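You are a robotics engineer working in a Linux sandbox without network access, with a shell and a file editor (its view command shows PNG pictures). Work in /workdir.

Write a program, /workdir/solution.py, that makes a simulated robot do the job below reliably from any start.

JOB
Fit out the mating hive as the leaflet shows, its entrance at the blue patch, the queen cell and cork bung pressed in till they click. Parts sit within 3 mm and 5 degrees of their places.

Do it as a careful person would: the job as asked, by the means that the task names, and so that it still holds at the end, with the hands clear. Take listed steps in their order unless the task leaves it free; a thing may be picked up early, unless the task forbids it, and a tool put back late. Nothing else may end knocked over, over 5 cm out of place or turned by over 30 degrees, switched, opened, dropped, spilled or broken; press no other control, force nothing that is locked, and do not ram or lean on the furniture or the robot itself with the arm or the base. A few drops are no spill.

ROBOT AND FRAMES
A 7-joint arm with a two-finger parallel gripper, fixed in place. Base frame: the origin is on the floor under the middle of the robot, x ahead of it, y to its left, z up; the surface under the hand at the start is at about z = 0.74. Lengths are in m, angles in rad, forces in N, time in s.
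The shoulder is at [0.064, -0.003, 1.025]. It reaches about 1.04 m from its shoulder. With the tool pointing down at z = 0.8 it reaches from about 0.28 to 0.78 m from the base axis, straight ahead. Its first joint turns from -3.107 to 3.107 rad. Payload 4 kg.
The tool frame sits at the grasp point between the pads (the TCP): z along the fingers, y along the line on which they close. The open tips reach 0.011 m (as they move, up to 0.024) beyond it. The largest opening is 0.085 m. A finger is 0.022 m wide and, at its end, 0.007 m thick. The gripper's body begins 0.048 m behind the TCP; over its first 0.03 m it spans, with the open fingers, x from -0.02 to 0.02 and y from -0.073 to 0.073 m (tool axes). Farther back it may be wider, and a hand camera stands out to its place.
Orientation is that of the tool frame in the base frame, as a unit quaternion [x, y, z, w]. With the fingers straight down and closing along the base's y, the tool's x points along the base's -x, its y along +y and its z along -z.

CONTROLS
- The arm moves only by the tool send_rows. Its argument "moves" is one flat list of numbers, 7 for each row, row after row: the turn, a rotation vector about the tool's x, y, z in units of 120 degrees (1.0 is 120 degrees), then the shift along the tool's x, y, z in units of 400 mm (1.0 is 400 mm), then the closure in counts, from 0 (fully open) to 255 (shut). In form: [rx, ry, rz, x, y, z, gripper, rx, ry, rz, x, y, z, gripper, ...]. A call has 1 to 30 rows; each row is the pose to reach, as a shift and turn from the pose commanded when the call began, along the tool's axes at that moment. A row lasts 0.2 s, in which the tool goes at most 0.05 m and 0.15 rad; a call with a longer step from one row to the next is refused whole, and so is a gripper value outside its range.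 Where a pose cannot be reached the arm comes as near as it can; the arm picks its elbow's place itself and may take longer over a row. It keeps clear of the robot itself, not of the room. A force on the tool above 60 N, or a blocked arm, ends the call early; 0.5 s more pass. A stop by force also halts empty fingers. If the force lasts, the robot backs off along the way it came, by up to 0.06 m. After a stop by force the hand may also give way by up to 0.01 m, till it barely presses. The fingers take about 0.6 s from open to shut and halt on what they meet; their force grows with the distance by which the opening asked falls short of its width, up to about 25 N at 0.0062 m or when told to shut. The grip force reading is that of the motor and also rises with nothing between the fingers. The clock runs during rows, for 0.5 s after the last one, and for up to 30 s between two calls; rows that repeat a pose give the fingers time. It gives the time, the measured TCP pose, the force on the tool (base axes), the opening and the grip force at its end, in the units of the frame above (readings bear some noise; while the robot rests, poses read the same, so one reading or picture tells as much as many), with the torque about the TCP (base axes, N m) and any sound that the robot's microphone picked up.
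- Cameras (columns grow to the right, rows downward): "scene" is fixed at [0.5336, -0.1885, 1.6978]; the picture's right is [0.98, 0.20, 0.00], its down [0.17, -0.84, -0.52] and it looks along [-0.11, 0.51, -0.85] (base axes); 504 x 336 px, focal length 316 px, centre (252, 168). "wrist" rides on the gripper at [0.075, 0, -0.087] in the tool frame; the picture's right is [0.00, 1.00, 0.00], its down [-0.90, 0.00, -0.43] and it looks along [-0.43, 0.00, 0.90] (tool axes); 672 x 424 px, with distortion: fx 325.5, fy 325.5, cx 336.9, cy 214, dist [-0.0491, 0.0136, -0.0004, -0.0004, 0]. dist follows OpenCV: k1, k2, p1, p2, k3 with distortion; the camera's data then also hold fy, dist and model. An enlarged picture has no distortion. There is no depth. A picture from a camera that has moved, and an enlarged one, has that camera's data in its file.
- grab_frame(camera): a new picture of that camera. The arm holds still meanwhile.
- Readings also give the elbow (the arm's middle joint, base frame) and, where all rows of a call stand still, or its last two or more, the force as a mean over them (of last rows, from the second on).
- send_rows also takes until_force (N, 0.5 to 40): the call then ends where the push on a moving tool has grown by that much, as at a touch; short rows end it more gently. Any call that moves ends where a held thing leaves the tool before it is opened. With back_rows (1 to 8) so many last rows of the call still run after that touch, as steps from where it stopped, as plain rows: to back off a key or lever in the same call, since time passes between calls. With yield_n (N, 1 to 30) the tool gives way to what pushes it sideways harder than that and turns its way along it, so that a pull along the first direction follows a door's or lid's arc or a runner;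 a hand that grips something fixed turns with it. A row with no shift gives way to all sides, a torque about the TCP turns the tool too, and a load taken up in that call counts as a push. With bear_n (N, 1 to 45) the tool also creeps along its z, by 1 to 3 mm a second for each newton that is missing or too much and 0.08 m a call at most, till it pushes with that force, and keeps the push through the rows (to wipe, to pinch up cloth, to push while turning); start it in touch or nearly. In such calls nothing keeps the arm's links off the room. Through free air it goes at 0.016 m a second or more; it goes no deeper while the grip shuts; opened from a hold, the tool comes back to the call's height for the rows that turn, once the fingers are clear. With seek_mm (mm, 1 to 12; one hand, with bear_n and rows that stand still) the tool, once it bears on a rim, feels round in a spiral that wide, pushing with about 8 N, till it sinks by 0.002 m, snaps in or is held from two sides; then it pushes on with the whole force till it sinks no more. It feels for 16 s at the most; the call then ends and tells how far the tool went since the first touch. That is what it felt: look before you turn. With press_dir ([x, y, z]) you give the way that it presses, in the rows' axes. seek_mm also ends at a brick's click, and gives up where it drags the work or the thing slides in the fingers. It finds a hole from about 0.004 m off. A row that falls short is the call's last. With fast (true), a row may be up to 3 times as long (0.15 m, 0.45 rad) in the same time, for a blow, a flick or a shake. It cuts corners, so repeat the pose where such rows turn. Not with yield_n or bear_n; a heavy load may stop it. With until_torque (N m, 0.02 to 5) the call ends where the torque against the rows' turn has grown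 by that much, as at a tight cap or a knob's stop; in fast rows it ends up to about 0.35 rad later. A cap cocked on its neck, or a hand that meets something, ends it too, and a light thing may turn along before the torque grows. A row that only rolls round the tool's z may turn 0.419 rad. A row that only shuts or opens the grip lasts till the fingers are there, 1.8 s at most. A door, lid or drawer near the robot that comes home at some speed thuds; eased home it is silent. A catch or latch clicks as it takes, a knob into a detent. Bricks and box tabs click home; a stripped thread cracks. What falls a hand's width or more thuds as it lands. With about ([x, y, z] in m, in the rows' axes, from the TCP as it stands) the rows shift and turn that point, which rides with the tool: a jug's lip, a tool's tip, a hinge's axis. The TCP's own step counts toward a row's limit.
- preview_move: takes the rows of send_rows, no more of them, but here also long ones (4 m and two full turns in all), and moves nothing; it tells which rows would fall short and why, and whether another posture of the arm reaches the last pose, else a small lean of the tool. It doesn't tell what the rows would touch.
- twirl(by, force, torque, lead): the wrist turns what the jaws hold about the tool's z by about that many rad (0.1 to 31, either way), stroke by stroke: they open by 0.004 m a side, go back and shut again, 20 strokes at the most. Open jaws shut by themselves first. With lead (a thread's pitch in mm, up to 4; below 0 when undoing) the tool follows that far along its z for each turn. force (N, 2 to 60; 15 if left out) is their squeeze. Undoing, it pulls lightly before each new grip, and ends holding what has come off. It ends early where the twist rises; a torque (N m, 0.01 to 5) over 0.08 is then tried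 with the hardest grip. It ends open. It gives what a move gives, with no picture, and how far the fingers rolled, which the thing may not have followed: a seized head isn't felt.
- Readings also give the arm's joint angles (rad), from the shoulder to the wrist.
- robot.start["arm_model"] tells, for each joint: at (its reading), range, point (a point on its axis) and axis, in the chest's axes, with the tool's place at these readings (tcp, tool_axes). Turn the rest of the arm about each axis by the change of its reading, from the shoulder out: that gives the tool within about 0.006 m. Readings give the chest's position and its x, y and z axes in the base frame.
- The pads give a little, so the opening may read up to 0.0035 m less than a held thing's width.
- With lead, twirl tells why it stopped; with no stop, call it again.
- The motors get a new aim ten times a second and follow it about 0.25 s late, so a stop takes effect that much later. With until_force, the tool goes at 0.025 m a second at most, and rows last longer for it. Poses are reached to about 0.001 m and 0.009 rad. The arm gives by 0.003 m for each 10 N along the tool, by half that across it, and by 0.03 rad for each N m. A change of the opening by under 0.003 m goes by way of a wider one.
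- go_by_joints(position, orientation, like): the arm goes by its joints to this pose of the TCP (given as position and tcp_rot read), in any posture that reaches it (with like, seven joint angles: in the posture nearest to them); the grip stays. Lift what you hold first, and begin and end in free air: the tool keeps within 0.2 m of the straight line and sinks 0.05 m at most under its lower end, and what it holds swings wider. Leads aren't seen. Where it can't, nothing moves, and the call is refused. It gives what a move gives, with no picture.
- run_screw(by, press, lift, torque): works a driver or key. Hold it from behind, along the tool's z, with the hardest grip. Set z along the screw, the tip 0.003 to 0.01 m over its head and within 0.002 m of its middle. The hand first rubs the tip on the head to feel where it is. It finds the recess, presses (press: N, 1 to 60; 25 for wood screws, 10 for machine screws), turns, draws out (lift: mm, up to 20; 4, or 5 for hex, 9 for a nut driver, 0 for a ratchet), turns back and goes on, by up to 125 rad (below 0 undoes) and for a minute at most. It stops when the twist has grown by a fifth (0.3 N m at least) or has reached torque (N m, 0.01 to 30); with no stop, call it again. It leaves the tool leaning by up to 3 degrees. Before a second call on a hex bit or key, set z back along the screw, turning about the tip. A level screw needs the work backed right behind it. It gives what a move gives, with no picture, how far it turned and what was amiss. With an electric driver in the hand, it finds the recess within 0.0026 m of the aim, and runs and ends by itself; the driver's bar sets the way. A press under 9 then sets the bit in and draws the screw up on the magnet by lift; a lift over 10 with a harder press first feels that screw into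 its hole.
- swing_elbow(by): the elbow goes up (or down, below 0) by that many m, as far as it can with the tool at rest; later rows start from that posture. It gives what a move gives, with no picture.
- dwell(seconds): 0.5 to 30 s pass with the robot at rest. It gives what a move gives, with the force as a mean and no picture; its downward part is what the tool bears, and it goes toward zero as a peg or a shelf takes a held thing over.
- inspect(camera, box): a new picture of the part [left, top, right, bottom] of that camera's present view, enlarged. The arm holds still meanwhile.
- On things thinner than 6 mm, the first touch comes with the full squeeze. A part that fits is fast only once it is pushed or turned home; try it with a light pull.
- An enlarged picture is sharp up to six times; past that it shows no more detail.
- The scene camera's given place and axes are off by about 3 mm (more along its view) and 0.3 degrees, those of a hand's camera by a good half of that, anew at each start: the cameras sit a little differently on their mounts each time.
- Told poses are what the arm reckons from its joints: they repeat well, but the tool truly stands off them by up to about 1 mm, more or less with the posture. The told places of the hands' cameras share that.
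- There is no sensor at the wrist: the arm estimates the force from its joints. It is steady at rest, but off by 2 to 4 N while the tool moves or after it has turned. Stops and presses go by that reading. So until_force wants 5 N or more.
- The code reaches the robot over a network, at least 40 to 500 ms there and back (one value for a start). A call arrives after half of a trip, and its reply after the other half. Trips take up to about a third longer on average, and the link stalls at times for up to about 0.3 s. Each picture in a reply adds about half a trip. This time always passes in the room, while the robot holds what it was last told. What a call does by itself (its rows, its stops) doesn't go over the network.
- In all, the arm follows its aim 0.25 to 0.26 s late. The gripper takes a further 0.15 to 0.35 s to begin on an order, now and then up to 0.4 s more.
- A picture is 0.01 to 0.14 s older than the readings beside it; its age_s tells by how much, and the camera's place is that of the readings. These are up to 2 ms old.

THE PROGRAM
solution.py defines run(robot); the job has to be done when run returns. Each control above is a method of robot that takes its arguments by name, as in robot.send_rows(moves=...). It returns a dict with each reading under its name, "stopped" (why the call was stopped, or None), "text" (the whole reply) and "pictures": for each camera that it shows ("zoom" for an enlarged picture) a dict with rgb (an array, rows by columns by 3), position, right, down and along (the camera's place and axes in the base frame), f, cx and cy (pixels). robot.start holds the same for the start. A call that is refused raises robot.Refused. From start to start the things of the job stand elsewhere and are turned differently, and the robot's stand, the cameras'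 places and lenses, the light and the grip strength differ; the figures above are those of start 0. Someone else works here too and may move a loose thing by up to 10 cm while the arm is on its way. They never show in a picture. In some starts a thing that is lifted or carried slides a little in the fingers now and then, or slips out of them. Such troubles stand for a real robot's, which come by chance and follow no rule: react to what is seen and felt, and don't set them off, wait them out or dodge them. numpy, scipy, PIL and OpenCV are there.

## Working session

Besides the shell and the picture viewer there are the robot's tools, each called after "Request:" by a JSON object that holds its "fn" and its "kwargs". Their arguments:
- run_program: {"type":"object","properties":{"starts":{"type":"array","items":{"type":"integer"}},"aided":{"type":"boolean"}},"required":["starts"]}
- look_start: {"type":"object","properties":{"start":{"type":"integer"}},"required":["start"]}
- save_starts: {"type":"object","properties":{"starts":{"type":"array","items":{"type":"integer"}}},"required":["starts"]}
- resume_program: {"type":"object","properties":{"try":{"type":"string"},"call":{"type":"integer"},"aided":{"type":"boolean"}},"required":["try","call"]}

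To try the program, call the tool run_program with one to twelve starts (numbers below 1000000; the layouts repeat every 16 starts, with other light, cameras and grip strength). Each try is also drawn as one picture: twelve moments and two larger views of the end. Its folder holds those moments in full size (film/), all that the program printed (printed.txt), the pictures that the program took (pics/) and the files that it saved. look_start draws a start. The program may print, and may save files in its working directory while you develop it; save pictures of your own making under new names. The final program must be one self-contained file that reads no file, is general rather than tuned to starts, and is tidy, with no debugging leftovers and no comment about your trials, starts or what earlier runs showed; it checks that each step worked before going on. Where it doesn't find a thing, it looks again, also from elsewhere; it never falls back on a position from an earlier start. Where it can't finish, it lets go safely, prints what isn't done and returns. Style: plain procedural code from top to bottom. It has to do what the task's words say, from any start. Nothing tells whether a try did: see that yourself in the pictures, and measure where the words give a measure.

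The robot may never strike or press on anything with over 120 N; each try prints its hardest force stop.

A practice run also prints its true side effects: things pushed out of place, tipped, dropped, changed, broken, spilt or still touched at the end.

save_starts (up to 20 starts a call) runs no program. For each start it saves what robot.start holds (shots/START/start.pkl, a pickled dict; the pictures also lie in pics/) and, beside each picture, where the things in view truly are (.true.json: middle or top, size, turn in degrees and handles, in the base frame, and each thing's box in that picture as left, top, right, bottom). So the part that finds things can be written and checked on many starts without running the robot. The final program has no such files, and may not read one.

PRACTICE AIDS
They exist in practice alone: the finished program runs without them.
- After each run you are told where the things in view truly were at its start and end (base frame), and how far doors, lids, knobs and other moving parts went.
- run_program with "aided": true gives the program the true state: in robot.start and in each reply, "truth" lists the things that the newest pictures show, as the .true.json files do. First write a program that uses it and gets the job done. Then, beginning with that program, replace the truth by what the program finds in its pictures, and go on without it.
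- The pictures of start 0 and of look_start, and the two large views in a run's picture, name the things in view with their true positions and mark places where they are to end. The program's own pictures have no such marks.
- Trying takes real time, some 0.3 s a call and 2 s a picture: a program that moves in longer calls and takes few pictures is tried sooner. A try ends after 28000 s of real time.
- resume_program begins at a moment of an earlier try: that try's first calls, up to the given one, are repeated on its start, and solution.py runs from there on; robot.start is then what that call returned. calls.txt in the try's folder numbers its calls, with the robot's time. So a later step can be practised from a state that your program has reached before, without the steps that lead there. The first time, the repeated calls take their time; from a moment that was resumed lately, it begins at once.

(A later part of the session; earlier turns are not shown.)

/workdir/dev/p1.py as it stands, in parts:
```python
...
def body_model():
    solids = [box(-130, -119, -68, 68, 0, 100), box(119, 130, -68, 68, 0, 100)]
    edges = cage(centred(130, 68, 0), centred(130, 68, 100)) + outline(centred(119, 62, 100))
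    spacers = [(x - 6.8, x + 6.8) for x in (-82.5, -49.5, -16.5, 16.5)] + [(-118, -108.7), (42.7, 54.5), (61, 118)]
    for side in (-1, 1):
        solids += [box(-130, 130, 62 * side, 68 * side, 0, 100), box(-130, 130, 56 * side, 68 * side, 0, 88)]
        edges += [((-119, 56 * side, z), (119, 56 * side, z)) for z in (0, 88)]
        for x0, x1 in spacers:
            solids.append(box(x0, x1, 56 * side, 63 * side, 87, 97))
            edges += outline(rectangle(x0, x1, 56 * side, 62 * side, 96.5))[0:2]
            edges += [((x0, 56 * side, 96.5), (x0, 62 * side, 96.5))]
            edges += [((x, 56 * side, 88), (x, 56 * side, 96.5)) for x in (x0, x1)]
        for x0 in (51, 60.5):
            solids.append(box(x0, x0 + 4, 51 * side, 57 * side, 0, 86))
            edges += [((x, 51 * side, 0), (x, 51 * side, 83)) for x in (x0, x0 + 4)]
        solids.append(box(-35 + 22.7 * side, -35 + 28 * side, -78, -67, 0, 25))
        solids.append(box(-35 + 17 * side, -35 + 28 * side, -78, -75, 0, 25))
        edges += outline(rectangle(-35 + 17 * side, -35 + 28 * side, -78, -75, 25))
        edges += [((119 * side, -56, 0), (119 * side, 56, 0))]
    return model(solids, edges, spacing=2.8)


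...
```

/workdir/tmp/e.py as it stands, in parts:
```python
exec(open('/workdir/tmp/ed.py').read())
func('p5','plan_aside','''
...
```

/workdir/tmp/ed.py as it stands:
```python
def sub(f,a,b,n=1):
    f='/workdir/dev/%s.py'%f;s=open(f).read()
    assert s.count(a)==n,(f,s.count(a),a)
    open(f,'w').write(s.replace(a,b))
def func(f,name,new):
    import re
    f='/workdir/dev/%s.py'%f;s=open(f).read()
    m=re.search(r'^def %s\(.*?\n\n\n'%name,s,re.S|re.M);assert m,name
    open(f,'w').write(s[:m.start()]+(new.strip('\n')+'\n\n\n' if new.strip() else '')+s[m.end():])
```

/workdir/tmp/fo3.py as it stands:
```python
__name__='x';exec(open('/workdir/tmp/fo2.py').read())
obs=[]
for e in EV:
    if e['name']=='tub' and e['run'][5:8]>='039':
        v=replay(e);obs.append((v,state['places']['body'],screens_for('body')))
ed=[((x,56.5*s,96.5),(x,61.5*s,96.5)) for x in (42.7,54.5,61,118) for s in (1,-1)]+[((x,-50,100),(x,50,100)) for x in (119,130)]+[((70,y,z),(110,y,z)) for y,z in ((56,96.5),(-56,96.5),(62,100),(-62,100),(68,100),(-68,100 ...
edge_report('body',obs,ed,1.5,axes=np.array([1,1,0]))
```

```bash
cd /workdir; export OMP_NUM_THREADS=1; python3 - <<'E'
exec(open('/workdir/tmp/ed.py').read())
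sub('p1','[(-118, -108.7), (42.7, 54.5), (61, 118)]','[(-118, -108.7), (42.7, 54.3), (59.7, 118)]')
sub('p1','for x0 in (51, 60.5):','for x0 in (50.3, 59.7):')
E
sed -i 's/(42.7,54.5,61,118)/(42.7,54.3,59.7,118)/; s/(51,55,60.5,64.5)/(50.3,54.3,59.7,63.7)/' tmp/fo3.py; python3 tmp/fo3.py | sed -n '1,10p;19,$p'; python3 tmp/fo2.py
```

```text
[42.7 56.5 96.5] [42.7 61.5 96.5] n 74 offset [ 0.12 -0.    0.  ] res 0.07
[ 42.7 -56.5  96.5] [ 42.7 -61.5  96.5] n 73 offset [ 0.04 -0.    0.  ] res 0.11
[54.3 56.5 96.5] [54.3 61.5 96.5] n 81 offset [ 0.15 -0.    0.  ] res 0.19
[ 54.3 -56.5  96.5] [ 54.3 -61.5  96.5] n 96 offset [ 0.15 -0.    0.  ] res 0.42
[59.7 56.5 96.5] [59.7 61.5 96.5] n 113 offset [ 0.09 -0.    0.  ] res 0.11
[ 59.7 -56.5  96.5] [ 59.7 -61.5  96.5] n 113 offset [ 0.04 -0.    0.  ] res 0.14
[118.   56.5  96.5] [118.   61.5  96.5] n 113 offset [-0.  0.  0.] res 0.12
[118.  -56.5  96.5] [118.  -61.5  96.5] n 113 offset [0.04 0.   0.  ] res 0.13
[119. -50. 100.] [119.  50. 100.] n 51 offset [-0.07 -0.    0.  ] res 0.07
[130. -50. 100.] [130.  50. 100.] n 113 offset [-0.01  0.    0.  ] res 0.05
[50.3 51.  40. ] [50.3 51.  83. ] n 12 offset [-0.06 -0.29  0.  ] res 0.05
[ 50.3 -51.   40. ] [ 50.3 -51.   83. ] n 68 offset [ 0.51 -0.61  0.  ] res 0.40
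[54.3 51.  40. ] [54.3 51.  83. ] n 4 offset [ 0.41 -0.15  0.  ] res 0.35
[ 54.3 -51.   40. ] [ 54.3 -51.   83. ] n 6 offset [0.02 0.2  0.  ] res 0.03
[59.7 51.  40. ] [59.7 51.  83. ] n 3 offset [ 0.72 -0.35  0.  ] res 0.01
[ 59.7 -51.   40. ] [ 59.7 -51.   83. ] n 47 offset [ 0.1  -0.13  0.  ] res 0.54
[63.7 51.  40. ] [63.7 51.  83. ] n 63 offset [ 0.39 -0.5   0.  ] res 0.47
[ 63.7 -51.   40. ] [ 63.7 -51.   83. ] n 57 offset [-0.55 -2.06  0.  ] res 0.42
eye y+ 78 [ 0.16 -0.15 -0.13 -0.47 -0.25  0.81] [0.4  0.49 0.44 0.5  0.44 0.03] [1.07 1.24] [ 92.  74. 268.]
eye x+ 56 [ 0.5   0.06 -1.13 -0.02 -0.07  0.82] [0.42 0.45 0.33 0.38 0.28 0.04] [1.7 1. ] [166.   1. 263.]
eye x- 13 [0.46 0.04 0.22 0.11 0.03 0.82] [0.52 0.54 0.42 0.35 0.15 0.01] [1.71 1.18] [ 16.   1. 263.]
```

```bash
cd /workdir && ls dev bak tmp | head -150 && wc -l dev/*.py && cat dev/mk.sh dev/final.sh
```

```text
bak:
c016
c018
c023
c025
c027
c039
c040
final_a.py

dev:
e1.py
e10.py
e11.py
e12.py
e2.py
e3.py
e4.py
e5.py
e6.py
e7.py
e8.py
e9.py
final.sh
hooks.py
lib0.py
meas.py
mk.sh
off.py
p1.py
p2.py
p3.py
p4.py
p5.py
p6.py
st.py

tmp:
a.png
acc.pkl
acc.py
all.png
b.png
b1.png
b1.py
b2.png
b2.py
b3.png
bench.py
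bodypar.pkl
bundle.py
cal.pkl
cal2.pkl
cal3.pkl
cl.pkl
cl.py
cl2.py
close.pkl
col.pkl
col.py
col2.py
col3.py
col4.py
colC.pkl
coll.py
comb.py
combs.py
crop.py
d1.py
dropfit.pkl
drops.pkl
drops.py
e.py
e1.py
e2.py
ed.py
final.py
floorpar.pkl
fo.pkl
fo.py
fo2.py
fo3.py
g1.py
ih.pkl
ih_old.pkl
inhand.py
jolt.py
lay.pkl
lay.py
light.py
log.sh
m.py
mast.py
mc.py
mc1.txt
mc2.txt
mont.py
moves.py
multi.py
nat.py
o.txt
o1
o1.txt
o2
o2.txt
part.sh
pl.py
plan.py
plan_before.txt
pm.py
push.py
r112.py
res.py
results.sh
roofb.py
share.py
share2.py
show.py
sl.py
srch.py
stats.py
sum.sh
t.py
t1.py
t2.py
t3.py
t4.py
t5.py
tr.py
v1.py
v2.py
v3.py
v4.py
why.py
    18 dev/e1.py
    39 dev/e10.py
    32 dev/e11.py
    30 dev/e12.py
    34 dev/e2.py
    36 dev/e3.py
    32 dev/e4.py
    33 dev/e5.py
    32 dev/e6.py
    39 dev/e7.py
    28 dev/e8.py
    81 dev/e9.py
    52 dev/hooks.py
    45 dev/lib0.py
   105 dev/meas.py
    90 dev/off.py
   398 dev/p1.py
   208 dev/p2.py
   228 dev/p3.py
   487 dev/p4.py
   271 dev/p5.py
   341 dev/p6.py
    16 dev/st.py
  2675 total
#!/bin/bash
cd /workdir; cat dev/p[0-9].py "$@" dev/hooks.py > solution.py; python3 -c "import solution"
#!/bin/bash
# tidy build without hooks
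cd /workdir; cat dev/p[0-9].py | grep -v '^\s*dbg(' | python3 -c "import sys;print(sys.stdin.read().rstrip())" > solution.py; python3 -m py_compile solution.py && wc -l solution.py; grep -n 'brief\|dbg' solution.py
```

```bash
cd /workdir && cat dev/p5.py
```

```text
# ---------------------------------------------------------------- choosing a grasp

# For each part: what it sits on, its place there, and how high above that place it first meets its guides.
SEATS = {"grille": ("floor", shift(-35, 0, -6), 7), "body": ("floor", shift(), 11),
         "gate": ("body", shift(-35, -71.4, 0), 25), "excluder": ("body", shift(57.8), 97),
         "tub": ("body", shift(91.3), 100), "fondant": ("body", shift(91.3, 0, 4), 96),
         **{f"frame {k + 1}": ("body", shift(33 * k - 99, 0, 18), 12) for k in range(5)},
         "crown": ("body", shift(z=94), 7), "cell": ("crown", shift(-49.5, 0, -12), 24),
         "bung": ("crown", shift(91, 0, 6), 6), "roof": ("body", shift(z=92), 28)}
ONE_WAY_ROUND = ("floor", "combs", "body", "crown")
ROUND = ("bung", "cell")
LOOSE = ("tub", "fondant")
# Where a part is pinched: a frame along whose y the fingers close, the width between them, half the breadth of the
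# faces that they press, and how far down and up these faces the pads may go.
ACROSS = turn(z=90)
ENDS = turn(x=90), turn(x=-90)
PINCHES = {"grille": [(shift(), 8, 20, 5.5, None)],
           "gate": [(ACROSS, 44, 3.3, 31, 20), *((shift(z=26) @ end, 52, 22, -2.1, None) for end in ENDS)],
           "excluder": [(shift(y=y) @ ACROSS, 4, 54 - abs(y), 74, None) for y in (0, -28, 28)],
           "tub": [(ACROSS, 50, 53, 79, 20)],
           "fondant": [(ACROSS, 36, 45, 66, None), *((shift(z=40) @ end, 80, 18, 14, None) for end in ENDS)],
           "frame": [(ACROSS, 18, 61, 68, None), *((shift(y=y) @ ACROSS, 18, 61 - abs(y), 73, None) for y in (0, -35, 35)),
                     *((shift(z=75) @ end, 10, 9, 51.5, None) for end in ENDS)],
           "crown": [(shift(10) @ ACROSS, 20, 20, 13.5, None)], "roof": [(shift(), 20, 20, 43.5, None)],
           "bung": [(shift(), 34, 17, 7.5, 18.5)],
           "cell": [(shift(), 24, 12, 25.3, 36.7), (shift(), 24, 16, 25.3, 36.7), (shift(), 14, 14, None, 23),
                    *((shift(z=19) @ end, 38, 12, -9, None) for end in ENDS)]}
# The attitudes in which a part that may topple is set down to be gripped anew; from each it can reach the one before.
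UPRIGHT, SIDES, ASLANT, INVERTED = (turn(),), (turn(y=90), turn(y=-90)), (turn(y=125),), (DOWN,)
LADDERS = {"gate": [UPRIGHT, ENDS], "excluder": [], "tub": [UPRIGHT, ENDS, SIDES, INVERTED], "fondant": [UPRIGHT, ENDS, SIDES],
           "frame": [UPRIGHT, SIDES, ASLANT], "cell": [UPRIGHT, SIDES, INVERTED], "bung": [UPRIGHT, SIDES, INVERTED]}
AMPLE = 2.0


def pinch(spot, tilt, width, cost=0.0):
    """A grasp in a part's frame, with the middle of the finger tips at the spot."""
    return {"pose": spot @ DOWN @ turn(y=tilt) @ shift(z=-tip_reach(width)), "width": width, "cost": cost}


def grasps_for(name):
    tilts = [side * tilt for tilt in (8, 16, 24, 32, 40, 48, 56, 75, 90, 105, 124, 132, 140, 160) for side in (1, -1)] + [0, 180]
    if name == "body":
        spots = [(x, y, 0, 12, abs(x) / 5) for x in (0, -33, 30, -66, -90, 90) for y in (-62, 62)]
        spots += [(x, y, 90, 11, 12 + abs(y) / 4) for x in (-124.5, 124.5) for y in (0, -25, 25)]
        return [pinch(shift(x, y, 70 + 11 * abs(sin(tilt))) @ turn(z=yaw + flip), tilt, width, cost)
                for x, y, yaw, width, cost in spots for flip in (0, 180) for tilt in tilts if abs(tilt) <= 40]
    grasps = [pinch(shift(8 * np.sign(tilt), y, 73 + 11 * abs(sin(tilt))), tilt, 3, 40)
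              for y in (-51.5, 51.5) for tilt in tilts if name == "tub" and abs(tilt) <= 40]
    for rank, (site, width, half, low, high) in enumerate(PINCHES[kind_of(name)]):
        for tilt in [tilt for tilt in tilts if (low if abs(tilt) <= 90 else high)]:
            aside = np.sign(tilt) * min(half - 1.2 - 11 * abs(cos(tilt)), (20 - half) * sin(tilt) ** 2)
            height = low + 11 * abs(sin(tilt)) if abs(tilt) <= 90 else high - 11 * abs(sin(tilt))
            grasps += [pinch(site @ turn(z=flip) @ shift(aside, 0, height), tilt, width, 12 * rank)
                       for flip in ((0, 180) if name in ONE_WAY_ROUND else (0,))]
    return grasps


def pinches_from(hand, face, width, pose):
    """The deepest pinches side by side on a face of a part at a pose, by a hand of one attitude in the part's frame."""
    spots, skin, grasps = apply(inverse(hand), face), hand_model(width + 3)["skin"], []
    for x in np.arange(spots[:, 0].min() + 2, spots[:, 0].max(), 6):
        depths = np.sort(spots[abs(spots[:, 0] - x) < 11, 2])
        for area in [area for area in (240, 140, 90, 44) if area < len(depths)]:
            tool = hand @ shift(x, spots[0, 1], depths[area] - tip_reach(width))
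            if all(clearance(apply(pose @ tool, points), enough=1.0) > 0.2 for points in (skin[::9], skin)):
                grasps.append({"pose": tool, "width": width, "cost": 8000 / area + abs(x - spots[:, 0].mean()) / 4})
                break
    return grasps


def odd_grasps(name):
    """Grasps, however shallow, on any two faces that the fingers can reach as a part lies now."""
    pose, grasps = state["places"][name], []
    for piece in model_of(name)["solids"] if name not in ("body", *ROUND) else ():
        for site in (turn(), ACROSS, ENDS[0]):
            corners = apply(inverse(site), piece["corners"])
            (x0, y0, z0), (x1, y1, z1) = corners.min(0), corners.max(0)
            face = apply(site, [(x, (y0 + y1) / 2, z) for x in np.arange(x0 + 0.5, x1) for z in np.arange(z0 + 0.5, z1)])
            for hand in [site @ turn(y=tilt) @ turn(z=flip) for tilt in range(0, 360, 15) for flip in (0, 180)]:
                if y1 - y0 < 81 and strain(pose @ shift(*face.mean(0)) @ hand @ shift(z=-50), 45) < np.inf:
                    grasps += sorted(pinches_from(hand, face, y1 - y0, pose), key=lambda grasp: grasp["cost"])[:6]
    return grasps


def spins_of(name):
    """The turns that leave a part as it is."""
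    spins = [turn(z=yaw) for yaw in range(0, 360, 360 if name in ONE_WAY_ROUND else 10 if name in ROUND else 180)]
    return spins + [spin @ shift(z=model_of(name)["high"][2]) @ DOWN for spin in spins if name in ("excluder", "fondant")]


def seat_of(name):
    base, place, _ = SEATS[name]
    return state["places"][base] @ place


def seats_of(name):
    return [seat_of(name) @ spin for spin in spins_of(name)]


def upright(tool):
    """The tool's frame, turned about the line on which the fingers close till its z points most nearly up."""
    return tool @ turn(y=np.degrees(np.arctan2(tool[2, 0], tool[2, 2])))


def way_out(name, tool):
    """The direction in which the open fingers come off a part: upward if they can, else straight back."""
    way = upright(tool)[:3, 2]
    return -tool[:3, 2] if way[2] < 0.7 or name == "tub" and tool[2, 2] > -0.8 else way


def hand_room(tool, opening, name, enough=6.0):
    """How much room the hand has at a pose and on its way to it."""
    skin, way = apply(tool, hand_model(opening)["skin"]), way_out(name, tool)
    if skin[:, 2].min() < TABLE - 1 or skin[hand_model(opening)["skin"][:, 2] < -10, 2].min() < TABLE + 6:
        return -9.0
    return clearance(np.concatenate([skin, skin + 12 * way, skin[::3] + 35 * way, skin[1::3] + 35 * way + 30 * UP]), (name,), enough)


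def strain(tool, rise):
    """How awkward a pose and the one above it are for the arm; endless out of reach."""
    lean = angle_between(tool[:3, 2], -UP)
    joints = posture(tool) if lean < 100 else None
    if joints is None or posture(shift(z=rise) @ tool) is None:
        return np.inf
    if lean > 60 and any(posture(shift(z=height) @ from_polar(polar(tool) * (1, 1, 1, 1, share, share)) @ shift(z=-30)) is None
                         for height in (0, 120) for share in (1, 0.8, 0.6, 0.4)):
        return np.inf
    roll = max(abs(joints[6]), abs(joints[4] + joints[6]))
    return (0.6 * lean + 2 * max(0.0, lean - 60) + 0.02 * roll + 0.2 * max(0.0, roll - 140) + max(0.0, roll - 180)
            + 0.3 * max(0.0, 40 - joints[3]) + 0.3 * max(0.0, joints[5] - 100))


def taking_cost(name, tool, width):
    """What it costs to get the fingers round a part, how wide they should open, and the room that they have."""
    room, spare = max((min(hand_room(tool, width + spare, name), spare / 2), spare) for spare in (14, 9, 5, 3))
    cost = 0.7 * (6 - room) ** 2 + 60 * max(0.0, AMPLE - room) if room > 0.3 else np.inf
    return cost, {"opening": min(85, width + spare), "room": room}


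def putting_cost(name, tool, width):
    """What it costs to let a part go, and how far above its place that must be for the fingers to fit."""
    for height in range(34 if name in LOOSE else 12 if kind_of(name) == "frame" else 1):
        if hand_room(shift(z=height) @ tool, width + 4, name, 1.0) > 0.4:
            return 3.0 * height, {"height": height + 2 * (height > 0 and name != "tub")}
    return np.inf, {}


def cheapest(name, grasp, poses, rise, cost_at, limit):
    """The best of a part's poses for a grasp: its cost, the pose, and the details that cost_at gives."""
    best = limit, None, None
    for effort, k in sorted((strain(pose @ grasp["pose"], rise), k) for k, pose in enumerate(poses)):
        if effort >= best[0]:
            break
        cost, detail = cost_at(name, poses[k] @ grasp["pose"], grasp["width"])
        cost += sum(60 for failed in state["failures"] if pose_gap(failed, poses[k] @ grasp["pose"]) < 25)
        if effort + cost < best[0]:
            best = effort + cost, poses[k], detail
    return best


def plan_move(name, grasps, targets, rise):
    """The best way to take a part from where it is to one of the targets, or None."""
    pose, best = state["places"][name], {"cost": 1000}
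    if name in ROUND and abs(pose[2, 2]) < 0.9:
        pose = pose @ turn(z=heading(pose[2, :2]))
    sources = [pose @ spin for spin in spins_of(name)]
    for grasp in sorted(grasps, key=lambda grasp: grasp["cost"] + 30 * (pose @ grasp["pose"])[2, 2]):
        limit = best["cost"] - grasp["cost"]
        if not all(any(strain(end @ grasp["pose"], 0) < limit for end in ends) for ends in (sources, targets)):
            continue
        taking, source, at_source = cheapest(name, grasp, sources, 45, taking_cost, limit)
        if source is None:
            continue
        putting, target, at_target = cheapest(name, grasp, targets, rise, putting_cost, limit - taking)
        if target is not None:
            best = dict(grasp, cost=grasp["cost"] + taking + putting, name=name, source=source, target=target,
                        **at_source, **at_target)
    return best if "target" in best else None


def bench_poses(name, attitudes):
    """Poses of a part on the freest patches of the table; a lying part lies across the arm's reach."""
    spots = [from_polar((bearing, radius, TABLE + 8, 0, 0, 0))[:3, 3]
             for bearing in np.arange(-150, 150, 2.5) for radius in range(360, 661, 25)]
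    radius, count = model_of(name)["size"] / 2, 6 if kind_of(name) in ("frame", "gate") else 3
    rooms = [(min(clearance([spot], enough=radius + 90), 1.5 * on_table(spot)), spot) for spot in spots if on_table(spot) > 30]
    chosen = []
    for _, spot in best_first((room - 0.05 * abs(length(spot - SHOULDER) - 580), spot) for room, spot in rooms):
        if len(chosen) < count and all(length(spot - other) > 100 for other in chosen):
            chosen.append(spot)
    poses = [shift(*spot[:2]) @ turn(z=yaw) @ resting(name, attitude, TABLE)
             for spot in chosen for yaw in range(0, 360, 20) for attitude in attitudes]
    return [pose for pose in poses if clearance(apply(pose, skin_of(name)), (name,)) > 8
            and -0.5 < pose[:2, 2] @ unit((pose[:3, 3] - SHOULDER)[:2]) < 0.2]


def first_ample(plans):
    """The first of the plans that leaves the fingers ample room, else the first at all."""
    tight = None
    for plan in plans:
        if ample(plan):
            return plan
        tight = tight or plan
    return tight


def supposing(changes, planner, *arguments):
    """What a planner would give if things stood elsewhere, or nowhere (None)."""
    places = state["places"]
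    state["places"] = {name: pose for name, pose in {**places, **changes}.items() if pose is not None}
    plan = planner(*arguments)
    state["places"] = places
    return plan


def plan_step(name, grasps, targets, beyond):
    """A move to one of the targets, if possible to one from which a second move reaches one of the poses beyond."""
    plans = []
    while len(plans) < 10 and None not in plans:
        plans.append(plan_move(name, grasps, targets, 45))
        if plans[-1]:
            if not beyond or ample(supposing({name: plans[-1]["target"]}, plan_move, name, grasps_for(name), beyond, 45)):
                return plans[-1]
            targets = [target for target in targets if pose_gap(target, plans[-1]["target"]) > 50]
    return plans[0]


def plan_aside(name, grasps):
    """A move to a free patch of the table, into the best attitude that the part can reach."""
    rungs = [bench_poses(name, attitudes) for attitudes in LADDERS.get(kind_of(name), [UPRIGHT])]
    return first_ample(plan_step(name, grasps, targets, sum(rungs[:k], seats_of(name) if k else []))
                       for k, targets in enumerate(rungs))


def ample(plan):
    return plan is not None and plan["room"] >= AMPLE


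def plan_onward(name, grasps):
    """A move into the part's seat or, failing that, to a pose from which it gets there more easily."""
    plan = plan_move(name, grasps, seats_of(name), SEATS[name][2] + 30)
    plan = plan and dict(plan, seated=True)
    return plan if ample(plan) else first_ample([plan, plan_aside(name, grasps)])


def free_if(name, changes):
    """Whether a part would be easy to take if other things stood elsewhere, or nowhere (None)."""
    return ample(supposing(changes, plan_onward, name, grasps_for(name)))


def plan_for(name):
    """The next move toward seating a part.  That may be to put a thing aside that is in the way."""
    places = state["places"]
    if name == "body":
        for small in ROUND:
            built = {other: None for other in list(SEATS)[:list(SEATS).index(small)]}
            built.update(body=seat_of("body"), crown=seat_of("body") @ SEATS["crown"][1])
            if small in places and small not in state["set aside"] and not free_if(small, built):
                aside = plan_aside(small, grasps_for(small))
                if ample(aside):
                    return aside
    plan = plan_onward(name, grasps_for(name))
    others = [other for other in SEATS if other in places and other not in (name, *RACK, "gate", *state["done"], *state["set aside"])]
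    for other in sorted(others, key=lambda other: model_of(other)["size"]) if not ample(plan) else ():
        if length(apply(places[other], skin_of(other)) - middle_of(name, places[name])).min() < 200:
            aside = plan_aside(other, grasps_for(other)) if free_if(name, {other: None}) else None
            if ample(aside) or aside and not plan:
                return aside
    return plan or plan_onward(name, odd_grasps(name))
```

```bash
cd /workdir && cat dev/p6.py
```

```text
# ---------------------------------------------------------------- taking and putting

def above(pose, height):
    """The pose lifted by a height, or by as much of it as the arm reaches."""
    while height > 0 and posture(shift(z=height) @ pose) is None:
        height -= 5
    return shift(z=max(height, 0)) @ pose


def home_in(goal, heights, way=UP, point=(0, 0, 0)):
    """Near a pose in steps, and learn on the way how far the arm keeps a point of the tool off its aim there."""
    for height in heights:
        lag = apply(state["aim"], point) - apply(state["tool"], point)
        state["lag"] = 0.6 * state["lag"] + 0.4 * lag.clip(-1.2, 1.2)
        stopped = move(shift(*(state["lag"] + height * way)) @ goal, stride=12.0, rest=1, until_force=10)
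        if stopped:
            return stopped
    return None


def feel_round():
    """Bear lightly on a rim and feel round till the held part sinks in.  Gives how far it sank."""
    top = state["tool"][2, 3]
    send([state["aim"]] * 2, bear_n=8, seek_mm=3, press_dir=(-state["aim"][2, :3]).tolist())
    state["aim"] = state["tool"]
    return top - state["tool"][2, 3]


def holding(plan):
    return abs(state["opening"] - plan["width"]) < min(3.5, plan["width"] / 2)


def all_in_place():
    """Tell whether the loose parts near the hand are where they were, and find those again that are not."""
    view, places, calm = snap(), state["places"], True
    for name, pose in [item for item in places.items() if item[0] in SEATS and item[0] not in (*RACK, "gate", *state["done"])]:
        near = length(apply(pose, skin_of(name))[:, :2] - view["tool"][:2, 3]).min() < 170
        if near and colour_share(name, pose, [view])[1] > 0.5:
            score, seen = relocate(name, pose, view, 120)
            dbg('  wide', name, round(score, 2), round(length(middle_of(name, seen) - middle_of(name, pose)), 1))
            if score < 0.3 or length(middle_of(name, seen) - middle_of(name, pose)) > 6:
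                calm &= find_again(name, [pose]) and length(middle_of(name, places[name]) - middle_of(name, pose)) < 4
    return calm


def take(plan):
    """Pick a part up, and tell whether the fingers hold it."""
    name, pose = plan["name"], plan["source"]
    goal = pose @ plan["pose"]
    skin, way = apply(goal, hand_model(plan["opening"])["skin"]), way_out(name, goal)
    over = min((corners_of(name, pose) @ way).max() - (skin @ way).min(), 45)
    hover = shift(*((over + 14) * way)) @ goal
    if not (travel(above(hover, max(46, TABLE + 116 - over - skin[:, 2].min())), 85 if way[2] > 0.7 else plan["opening"])):
        state["failures"].append(goal)
        return False
    if not all_in_place():
        return False
    grip(plan["opening"])
    if not travel(hover):
        state["failures"].append(goal)
        return False
    score, seen = relocate(name, pose, snap(corners_of(name, pose), 20), 60)
    dbg(' seen', name, brief(inverse(pose) @ seen), round(score, 2), 'joints', np.degrees(state["joints"]).round())
    if score < SURE or length(middle_of(name, seen) - middle_of(name, pose)) > 5:
        move(above(hover, 85))
        if find_again(name, [pose]) and length(middle_of(name, state["places"][name]) - middle_of(name, pose)) < 4:
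            state["failures"].append(goal)
        return False
    state["places"][name], goal = seen, seen @ plan["pose"]
    stopped = home_in(goal, [over + 8, over + 4], way) or feel(shift(*state["lag"]) @ goal)
    dbg(' down', stopped, brief(inverse(goal) @ state["tool"]), state["force"])
    if not stopped or pose_gap(goal, state["tool"]) < 3:
        grip(plan["width"] - 3.5 if name == "cell" and plan["width"] > 30 else 0)
        dbg(' shut', state["opening"], state["reply"]["grip_force"], brief(inverse(goal) @ state["tool"]), state["force"])
        if holding(plan):
            state["held"] = (name, inverse(plan["pose"]))
            del state["places"][name]
            stopped = feel(shift(*(35 * (seen[:3, 2] if seen[2, 2] > 0.99 else UP))) @ state["aim"], force=25, stride=5)
            dbg(' lifted', stopped, state["opening"], state["force"])
            return True
        grip(plan["opening"])
    state["failures"].append(goal)
    move(shift(*((over + 30) * way)) @ goal)
    return False


def look_in_hand(view):
    """Measure how the part lies in the fingers; it may have slid down or swung there."""
    name, in_hand = state["held"]
    pose, tool = view["tool"] @ in_hand, view["tool"]
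    pivot, found = upright(tool @ shift(z=15)), []
    slides = [shift(z=-down) for down in (0, 3, 6, 9, 13)]
    swings = [shift(z=-down) @ slip for down in (1, 6) for k in range(-18, 19, 6) for slip in (turn(y=k), shift(k))]
    for slips, spread, doubt in ((slides, (0.8, 0.3, 1.5, 1, 1.2, 0.5), 0.0), (swings, (2, 0.3, 3, 1, 3, 0.5), 0.12)):
        if not found or best_first(found)[0][0] < 0.62:
            for slip in slips:
                seen, score, _ = fit(name, pivot @ slip @ inverse(pivot) @ pose, [view], spread, pivot)
                score *= min(1.0, colours_on(name, seen, view)[1] / 0.25)
                found.append((score - doubt - 0.003 * pose_gap(pose, seen), seen))
    score, seen = best_first(found)[0]
    dbg(' in hand', name, brief(inverse(pose) @ seen), round(score, 2), len(found))
    if score > 0.8 * SURE and colours_on(name, pose, view)[1] > 0.2:
        state["held"] = (name, inverse(tool) @ seen)
    return score


def look_at_work(name):
    """Measure the held part and its seat in one picture."""
    base = SEATS[name][0]
    view = snap(np.concatenate([corners_of(name, state["tool"] @ state["held"][1]), corners_of(name, seat_of(name))]), 25)
    look_in_hand(view)
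    view["screens"].append((model_of(name), view["tool"] @ state["held"][1], 1.0))
    pose, support, _ = fit(base, state["places"][base], [view], (1, 1, 0.3, 0.05, 0.05, 0.3))
    dbg(' base', base, brief(inverse(state["places"][base]) @ pose), round(support, 2), 'joints', np.degrees(state["joints"]).round())
    if support > SURE and name not in ("crown", "roof"):
        change = pose @ inverse(state["places"][base])
        for part in ("crown",) if base == "crown" else ("floor", *state["done"]):
            state["places"][part] = change @ state["places"][part]


def let_go(plan):
    """Open the fingers a little, note where the part is left, and draw the hand away."""
    name, in_hand = state["held"]
    move(shift(z=state["tool"][2, 3] - state["aim"][2, 3]) @ state["aim"])
    state["held"], state["places"][name] = None, state["tool"] @ in_hand
    grip(plan["width"] + (10 if hand_room(state["tool"], plan["width"] + 10, name) > 2 else 4))
    feel(shift(*(28 * way_out(name, state["aim"]))) @ state["aim"], force=12, stride=5)
    move(above(state["aim"], 35))


def insert(plan):
    """Carry the held part to its seat and ease it in.  Tells whether it went in, and leaves the fingers shut."""
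    name, entry = plan["name"], SEATS[plan["name"]][2]
    way_round, hangs = inverse(seat_of(name)) @ plan["target"], kind_of(name) == "frame"

    def tool_at(x=0.0, y=0.0, z=0.0):
        return seat_of(name) @ shift(x, y, z) @ way_round @ inverse(state["held"][1])

    def is_in(height):
        slack = 8.0 if name in ("gate", "excluder", "tub", "fondant") else 4.5 if hangs else 2.5
        return state["tool"][2, 3] < tool_at(z=height + slack)[2, 3] or name in ROUND and state["clicked"]

    def lower(x, y, height):
        for z, stride in ((max(entry - 8, height), 1.5), (height + 3, 4.0), (height or -12, 1.0)):
            if tool_at(z=z)[2, 3] < state["aim"][2, 3] and feel(shift(*state["lag"]) @ tool_at(x, y, z), stride=stride):
                return True
        return False

    aside = 2.5 if name in RACK else 1.2
    for attempt, (x, y) in enumerate(((0, 0), (0, 0), (0, aside), (0, -aside), (1.2, 0), (-1.2, 0))):
        if not (holding(plan) and travel(tool_at(0, -35 if name == "gate" else 0, entry + 18))):
            return False
        look_at_work(name)
        if name == "gate" and not feel(tool_at(0, -8, entry + 14)):
            look_at_work(name)
        height = putting_cost(name, tool_at(), plan["width"])[1].get("height", plan["height"])
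        leading = apply(inverse(tool_at()) @ seat_of(name), (0, 0, 70 if hangs else 0))
        state["clicked"] = False
        stopped = (not holding(plan) or home_in(tool_at(x, y), entry + np.array([10, 7, 4.5, 2.5]), point=leading)
                   or lower(x, y, height))
        dbg(' inserted', str(stopped)[:50], height, brief(inverse(tool_at()) @ state["tool"]), state["force"], state["clicked"])
        if not holding(plan):
            return False
        if not is_in(height) or hangs and stopped:
            look_in_hand(snap(corners_of(name, state["tool"] @ state["held"][1]), 25))
        if not is_in(height) and (not hangs or attempt > 3):
            if feel_round() > 20:
                lower(0, 0, height)
            dbg(' felt round', brief(inverse(tool_at()) @ state["tool"]), state["force"], state["clicked"])
        if is_in(height) and not (hangs and stopped and attempt < 4 and not is_in(1.7)):
            return holding(plan)
        feel(shift(z=tool_at(z=entry + 14)[2, 3] - state["aim"][2, 3]) @ state["aim"], force=25)
    return False


def set_down(plan):
    """Carry the held part to its patch of the table and lower it till it rests there."""
    name = plan["name"]
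    if not (holding(plan) and travel(shift(z=20) @ plan["target"] @ inverse(state["held"][1]))):
        return False
    look_in_hand(snap(corners_of(name, state["tool"] @ state["held"][1]), 25))
    goal = plan["target"] @ inverse(state["held"][1])
    if not feel(shift(z=4) @ goal):
        feel(shift(z=-4) @ goal, force=6, stride=1)
    dbg(' set down', brief(inverse(goal) @ state["tool"]), state["force"])
    return holding(plan)


def fondant_in_tub(view):
    """The fondant's pose in the tub, with a score; there only its top shows, brighter than all round it."""
    rims = [rim_of(15.2 + more, 42.2 + more, 80) for more in (-0.7, 0.7)]
    poses = [seat_of("fondant") @ shift(x, y) @ turn(z=yaw)
             for x in np.arange(-7.2, 7.3, 0.4) for y in np.arange(-8, 8.1, 0.4) for yaw in np.arange(-6.4, 6.5, 0.8)]
    inner, outer = (np.log(10 + sample(view["rgb"], project(view, np.array([apply(pose, rim) for pose in poses]))[0]).mean(2))
                    for rim in rims)
    scores = np.tanh((inner - outer) / 0.25).mean(1)
    return scores.max() - 0.15, poses[scores.argmax()]


def seen_in_seat(name):
    """The pose in which pictures show a part in or near its seat, from a second side if need be; or None."""
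    seat, base = seat_of(name), "floor" if name in ("crown", "roof") else SEATS[name][0]
    middle, front = middle_of(name, seat), -state["places"]["floor"][:3, 1]
    spread = np.array([1, 1, 1, 0.5, 0.1 if kind_of(name) == "frame" else 0.5, 0.5])
    grip(85)
    near = name != "gate" and length(apply(inverse(state["tool"]), middle) - (0, 0, 110)) < 110
    for direction in (None if near else UP + 0.4 * front * (name == "gate"), UP + 0.6 * front):
        if direction is None or look_over(middle, 230 + model_of(name)["size"] / 3, direction):
            toward_feeder = np.sign(state["aim"][:3, 1] @ state["places"]["floor"][:3, 0])
            views = side_by_side(corners_of(name, seat), [(0, 0), (60 * toward_feeder, 0)][:1 if name in LOOSE else 2])
            pose, support, _ = fit(base, state["places"][base], views, (1.5, 1.5, 1, 0.05, 0.05, 0.3))
            dbg('  steady', base, brief(inverse(state["places"][base]) @ pose), round(support, 2), len(views))
            for view in views if support > SURE else ():
                view["camera"] = state["places"][base] @ inverse(pose) @ view["camera"]
            if name == "fondant":
                score, pose = fondant_in_tub(views[0])
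            else:
                score, pose = best_first((support - doubt, pose) for slack, doubt in ((1.2, 0), (5, 0.1))
                                         for pose, support, _ in [fit(name, seat, views, slack * spread)])[0]
            dbg('SEATED', name, brief(inverse(seat) @ pose), [round(float(score), 2)], colour_share(name, pose, views))
            if score > 0.8 * SURE and (off_seat(name, pose) < 3 or name in LOOSE and abs(pose[2, 3] - seat[2, 3]) < 3):
                return pose
    return None


def off_seat(name, pose):
    """How far a part is from its seat; 5 degrees count as 3.5 mm."""
    seat = seat_of(name)
    return max(length(middle_of(name, pose) - middle_of(name, seat)),
               0.7 * min(length(rotation_of(inverse(seat @ spin) @ pose)) for spin in spins_of(name)))


def tips_over(name, pose, height, opening):
    """Bring the finger tips over a part's middle.  Gives the tool's pose with the tips at a height on it, or None."""
    tool = min((pose @ spin @ shift(z=height + tip_reach(opening)) @ DOWN for spin in spins_of(name)),
               key=lambda tool: strain(tool, 30))
    return tool if travel(shift(z=30) @ tool, opening) and not home_in(tool, (24, 20)) else None


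def centre_tub():
    """Spread the fingers in the tub, and sweep them to where its long walls belong."""
    seat = seat_of("tub")
    tool = tips_over("tub", seat, 85, 76)
    if tool is not None and not feel(shift(*state["lag"]) @ tool):
        for opening in (76, 85):
            grip(opening)
            for x in (-11, 10.5, 0):
                feel(shift(*(state["lag"] + x * seat[:3, 0])) @ tool, force=12, stride=3)
    move(above(state["aim"], 80))


def bear_on(name, pose, force):
    """Press on a part's top with the shut fingers, and draw it along to the middle of its seat."""
    tool = tips_over(name, pose, model_of(name)["high"][2], 0)
    if tool is not None and (feel(shift(z=3) @ tool) or feel(shift(z=-8) @ tool, force=6, stride=1)):
        way = (seat_of(name) - pose)[:2, 3] * (name in LOOSE)
        send([shift(*(share * way)) @ state["aim"] for share in np.linspace(-1, 1.1, 14).clip(0)], bear_n=force)
        state["aim"] = state["tool"]
    move(above(state["aim"], 80))


def settle(name):
    """Tell whether a part sits in its seat.  Loose fits are eased to its middle, and plugs pressed till they click."""
    state["places"][name] = seat_of(name)
    for attempt in range(5):
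        tub = seen_in_seat("tub") if name == "fondant" else None
        pose = seen_in_seat(name)
        if pose is None:
            return False
        state["places"][name], tub = blend(seat_of(name), pose, 0.5), pose if name == "tub" else tub
        if attempt < 4 and tub is not None and off_seat("tub", tub) > 1.4 + 0.3 * attempt:
            centre_tub()
        elif attempt < 4 and name == "fondant" and off_seat(name, pose) > 1.4 + 0.2 * attempt:
            bear_on(name, pose, 20)
        elif attempt < 2 and name in ROUND and not state["clicked"]:
            bear_on(name, pose, 20 + 15 * attempt)
        else:
            return off_seat(name, pose) < 3 or name in LOOSE


def install(name):
    """Get a part into its seat, and tell whether it sits there."""
    places = state["places"]
    state["failures"] = []
    find_leaflet()
    for _ in range(14):
        if name not in places and not find_again(name, [seat_of(name)]):
            return False
        if off_seat(name, places[name]) < (10 if name in LOOSE else 3.5):
            pose = places[name]
            if settle(name):
                return True
            places[name] = pose
        plan = plan_for(name)
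        dbg('PLAN', name, plan and {k: (brief(v) if np.ndim(v) else v) for k, v in plan.items()})
        if plan is None:
            return False
        if not take(plan):
            continue
        part, state["clicked"] = plan["name"], False
        arrived = insert(plan) if plan.get("seated") else set_down(plan)
        if not arrived and holding(plan):
            state["failures"].append(plan["target"] @ plan["pose"])
            if not set_down(dict(plan, target=plan["source"])) and holding(plan):
                feel(shift(z=-200) @ state["aim"])
        pose = state["tool"] @ state["held"][1]
        if holding(plan):
            let_go(plan)
        else:
            dbg('LOST', part, brief(pose), 'hive', brief(inverse(places["floor"]) @ pose), 'from', brief(inverse(plan["source"]) @ pose))
            state["held"] = None
            move(above(state["aim"], 60))
        over_seat = length((middle_of(name, pose) - middle_of(name, seat_of(name)))[:2]) < 12
        if plan.get("seated") and over_seat and settle(name):
            return True
        state["set aside"] += [part] if arrived and part != name else []
        if not find_again(part, [pose, plan["source"], plan["target"]]):
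            return False
    return False


def run(robot):
    state.clear()
    state.update({"robot": robot, "held": None, "mount": MOUNT, "lag": np.zeros(3), "clicked": False, "done": [], "set aside": [],
                  "places": {"robot": shift(*SHOULDER[:2], TABLE)}, "table": np.zeros((1, 3)), "gains": np.ones(3), "light": 1.0})
    take_readings(robot.start)
    state.update(aim=state["tool"], closure=255 * max(0.0, 1 - state["opening"] / 85),
                 lens=view_of(robot.start["pictures"]["wrist"]))
    move(shift(z=max(0, 1100 - state["aim"][2, 3])) @ state["aim"], 45)
    go_by_joints(from_polar((polar(state["aim"])[0], 430, 1130, 0, 0, 0)))
    if find_floor():
        survey()
        for name in SEATS:
            if name == "crown":
                settle("fondant")
            if not install(name):
                break
            state["done"].append(name)
    move(above(state["aim"], 80))
    missing = [name for name in SEATS if name not in state["done"]]
    print("Not fitted: " + ", ".join(missing) if missing else "The hive is fitted out.")
```

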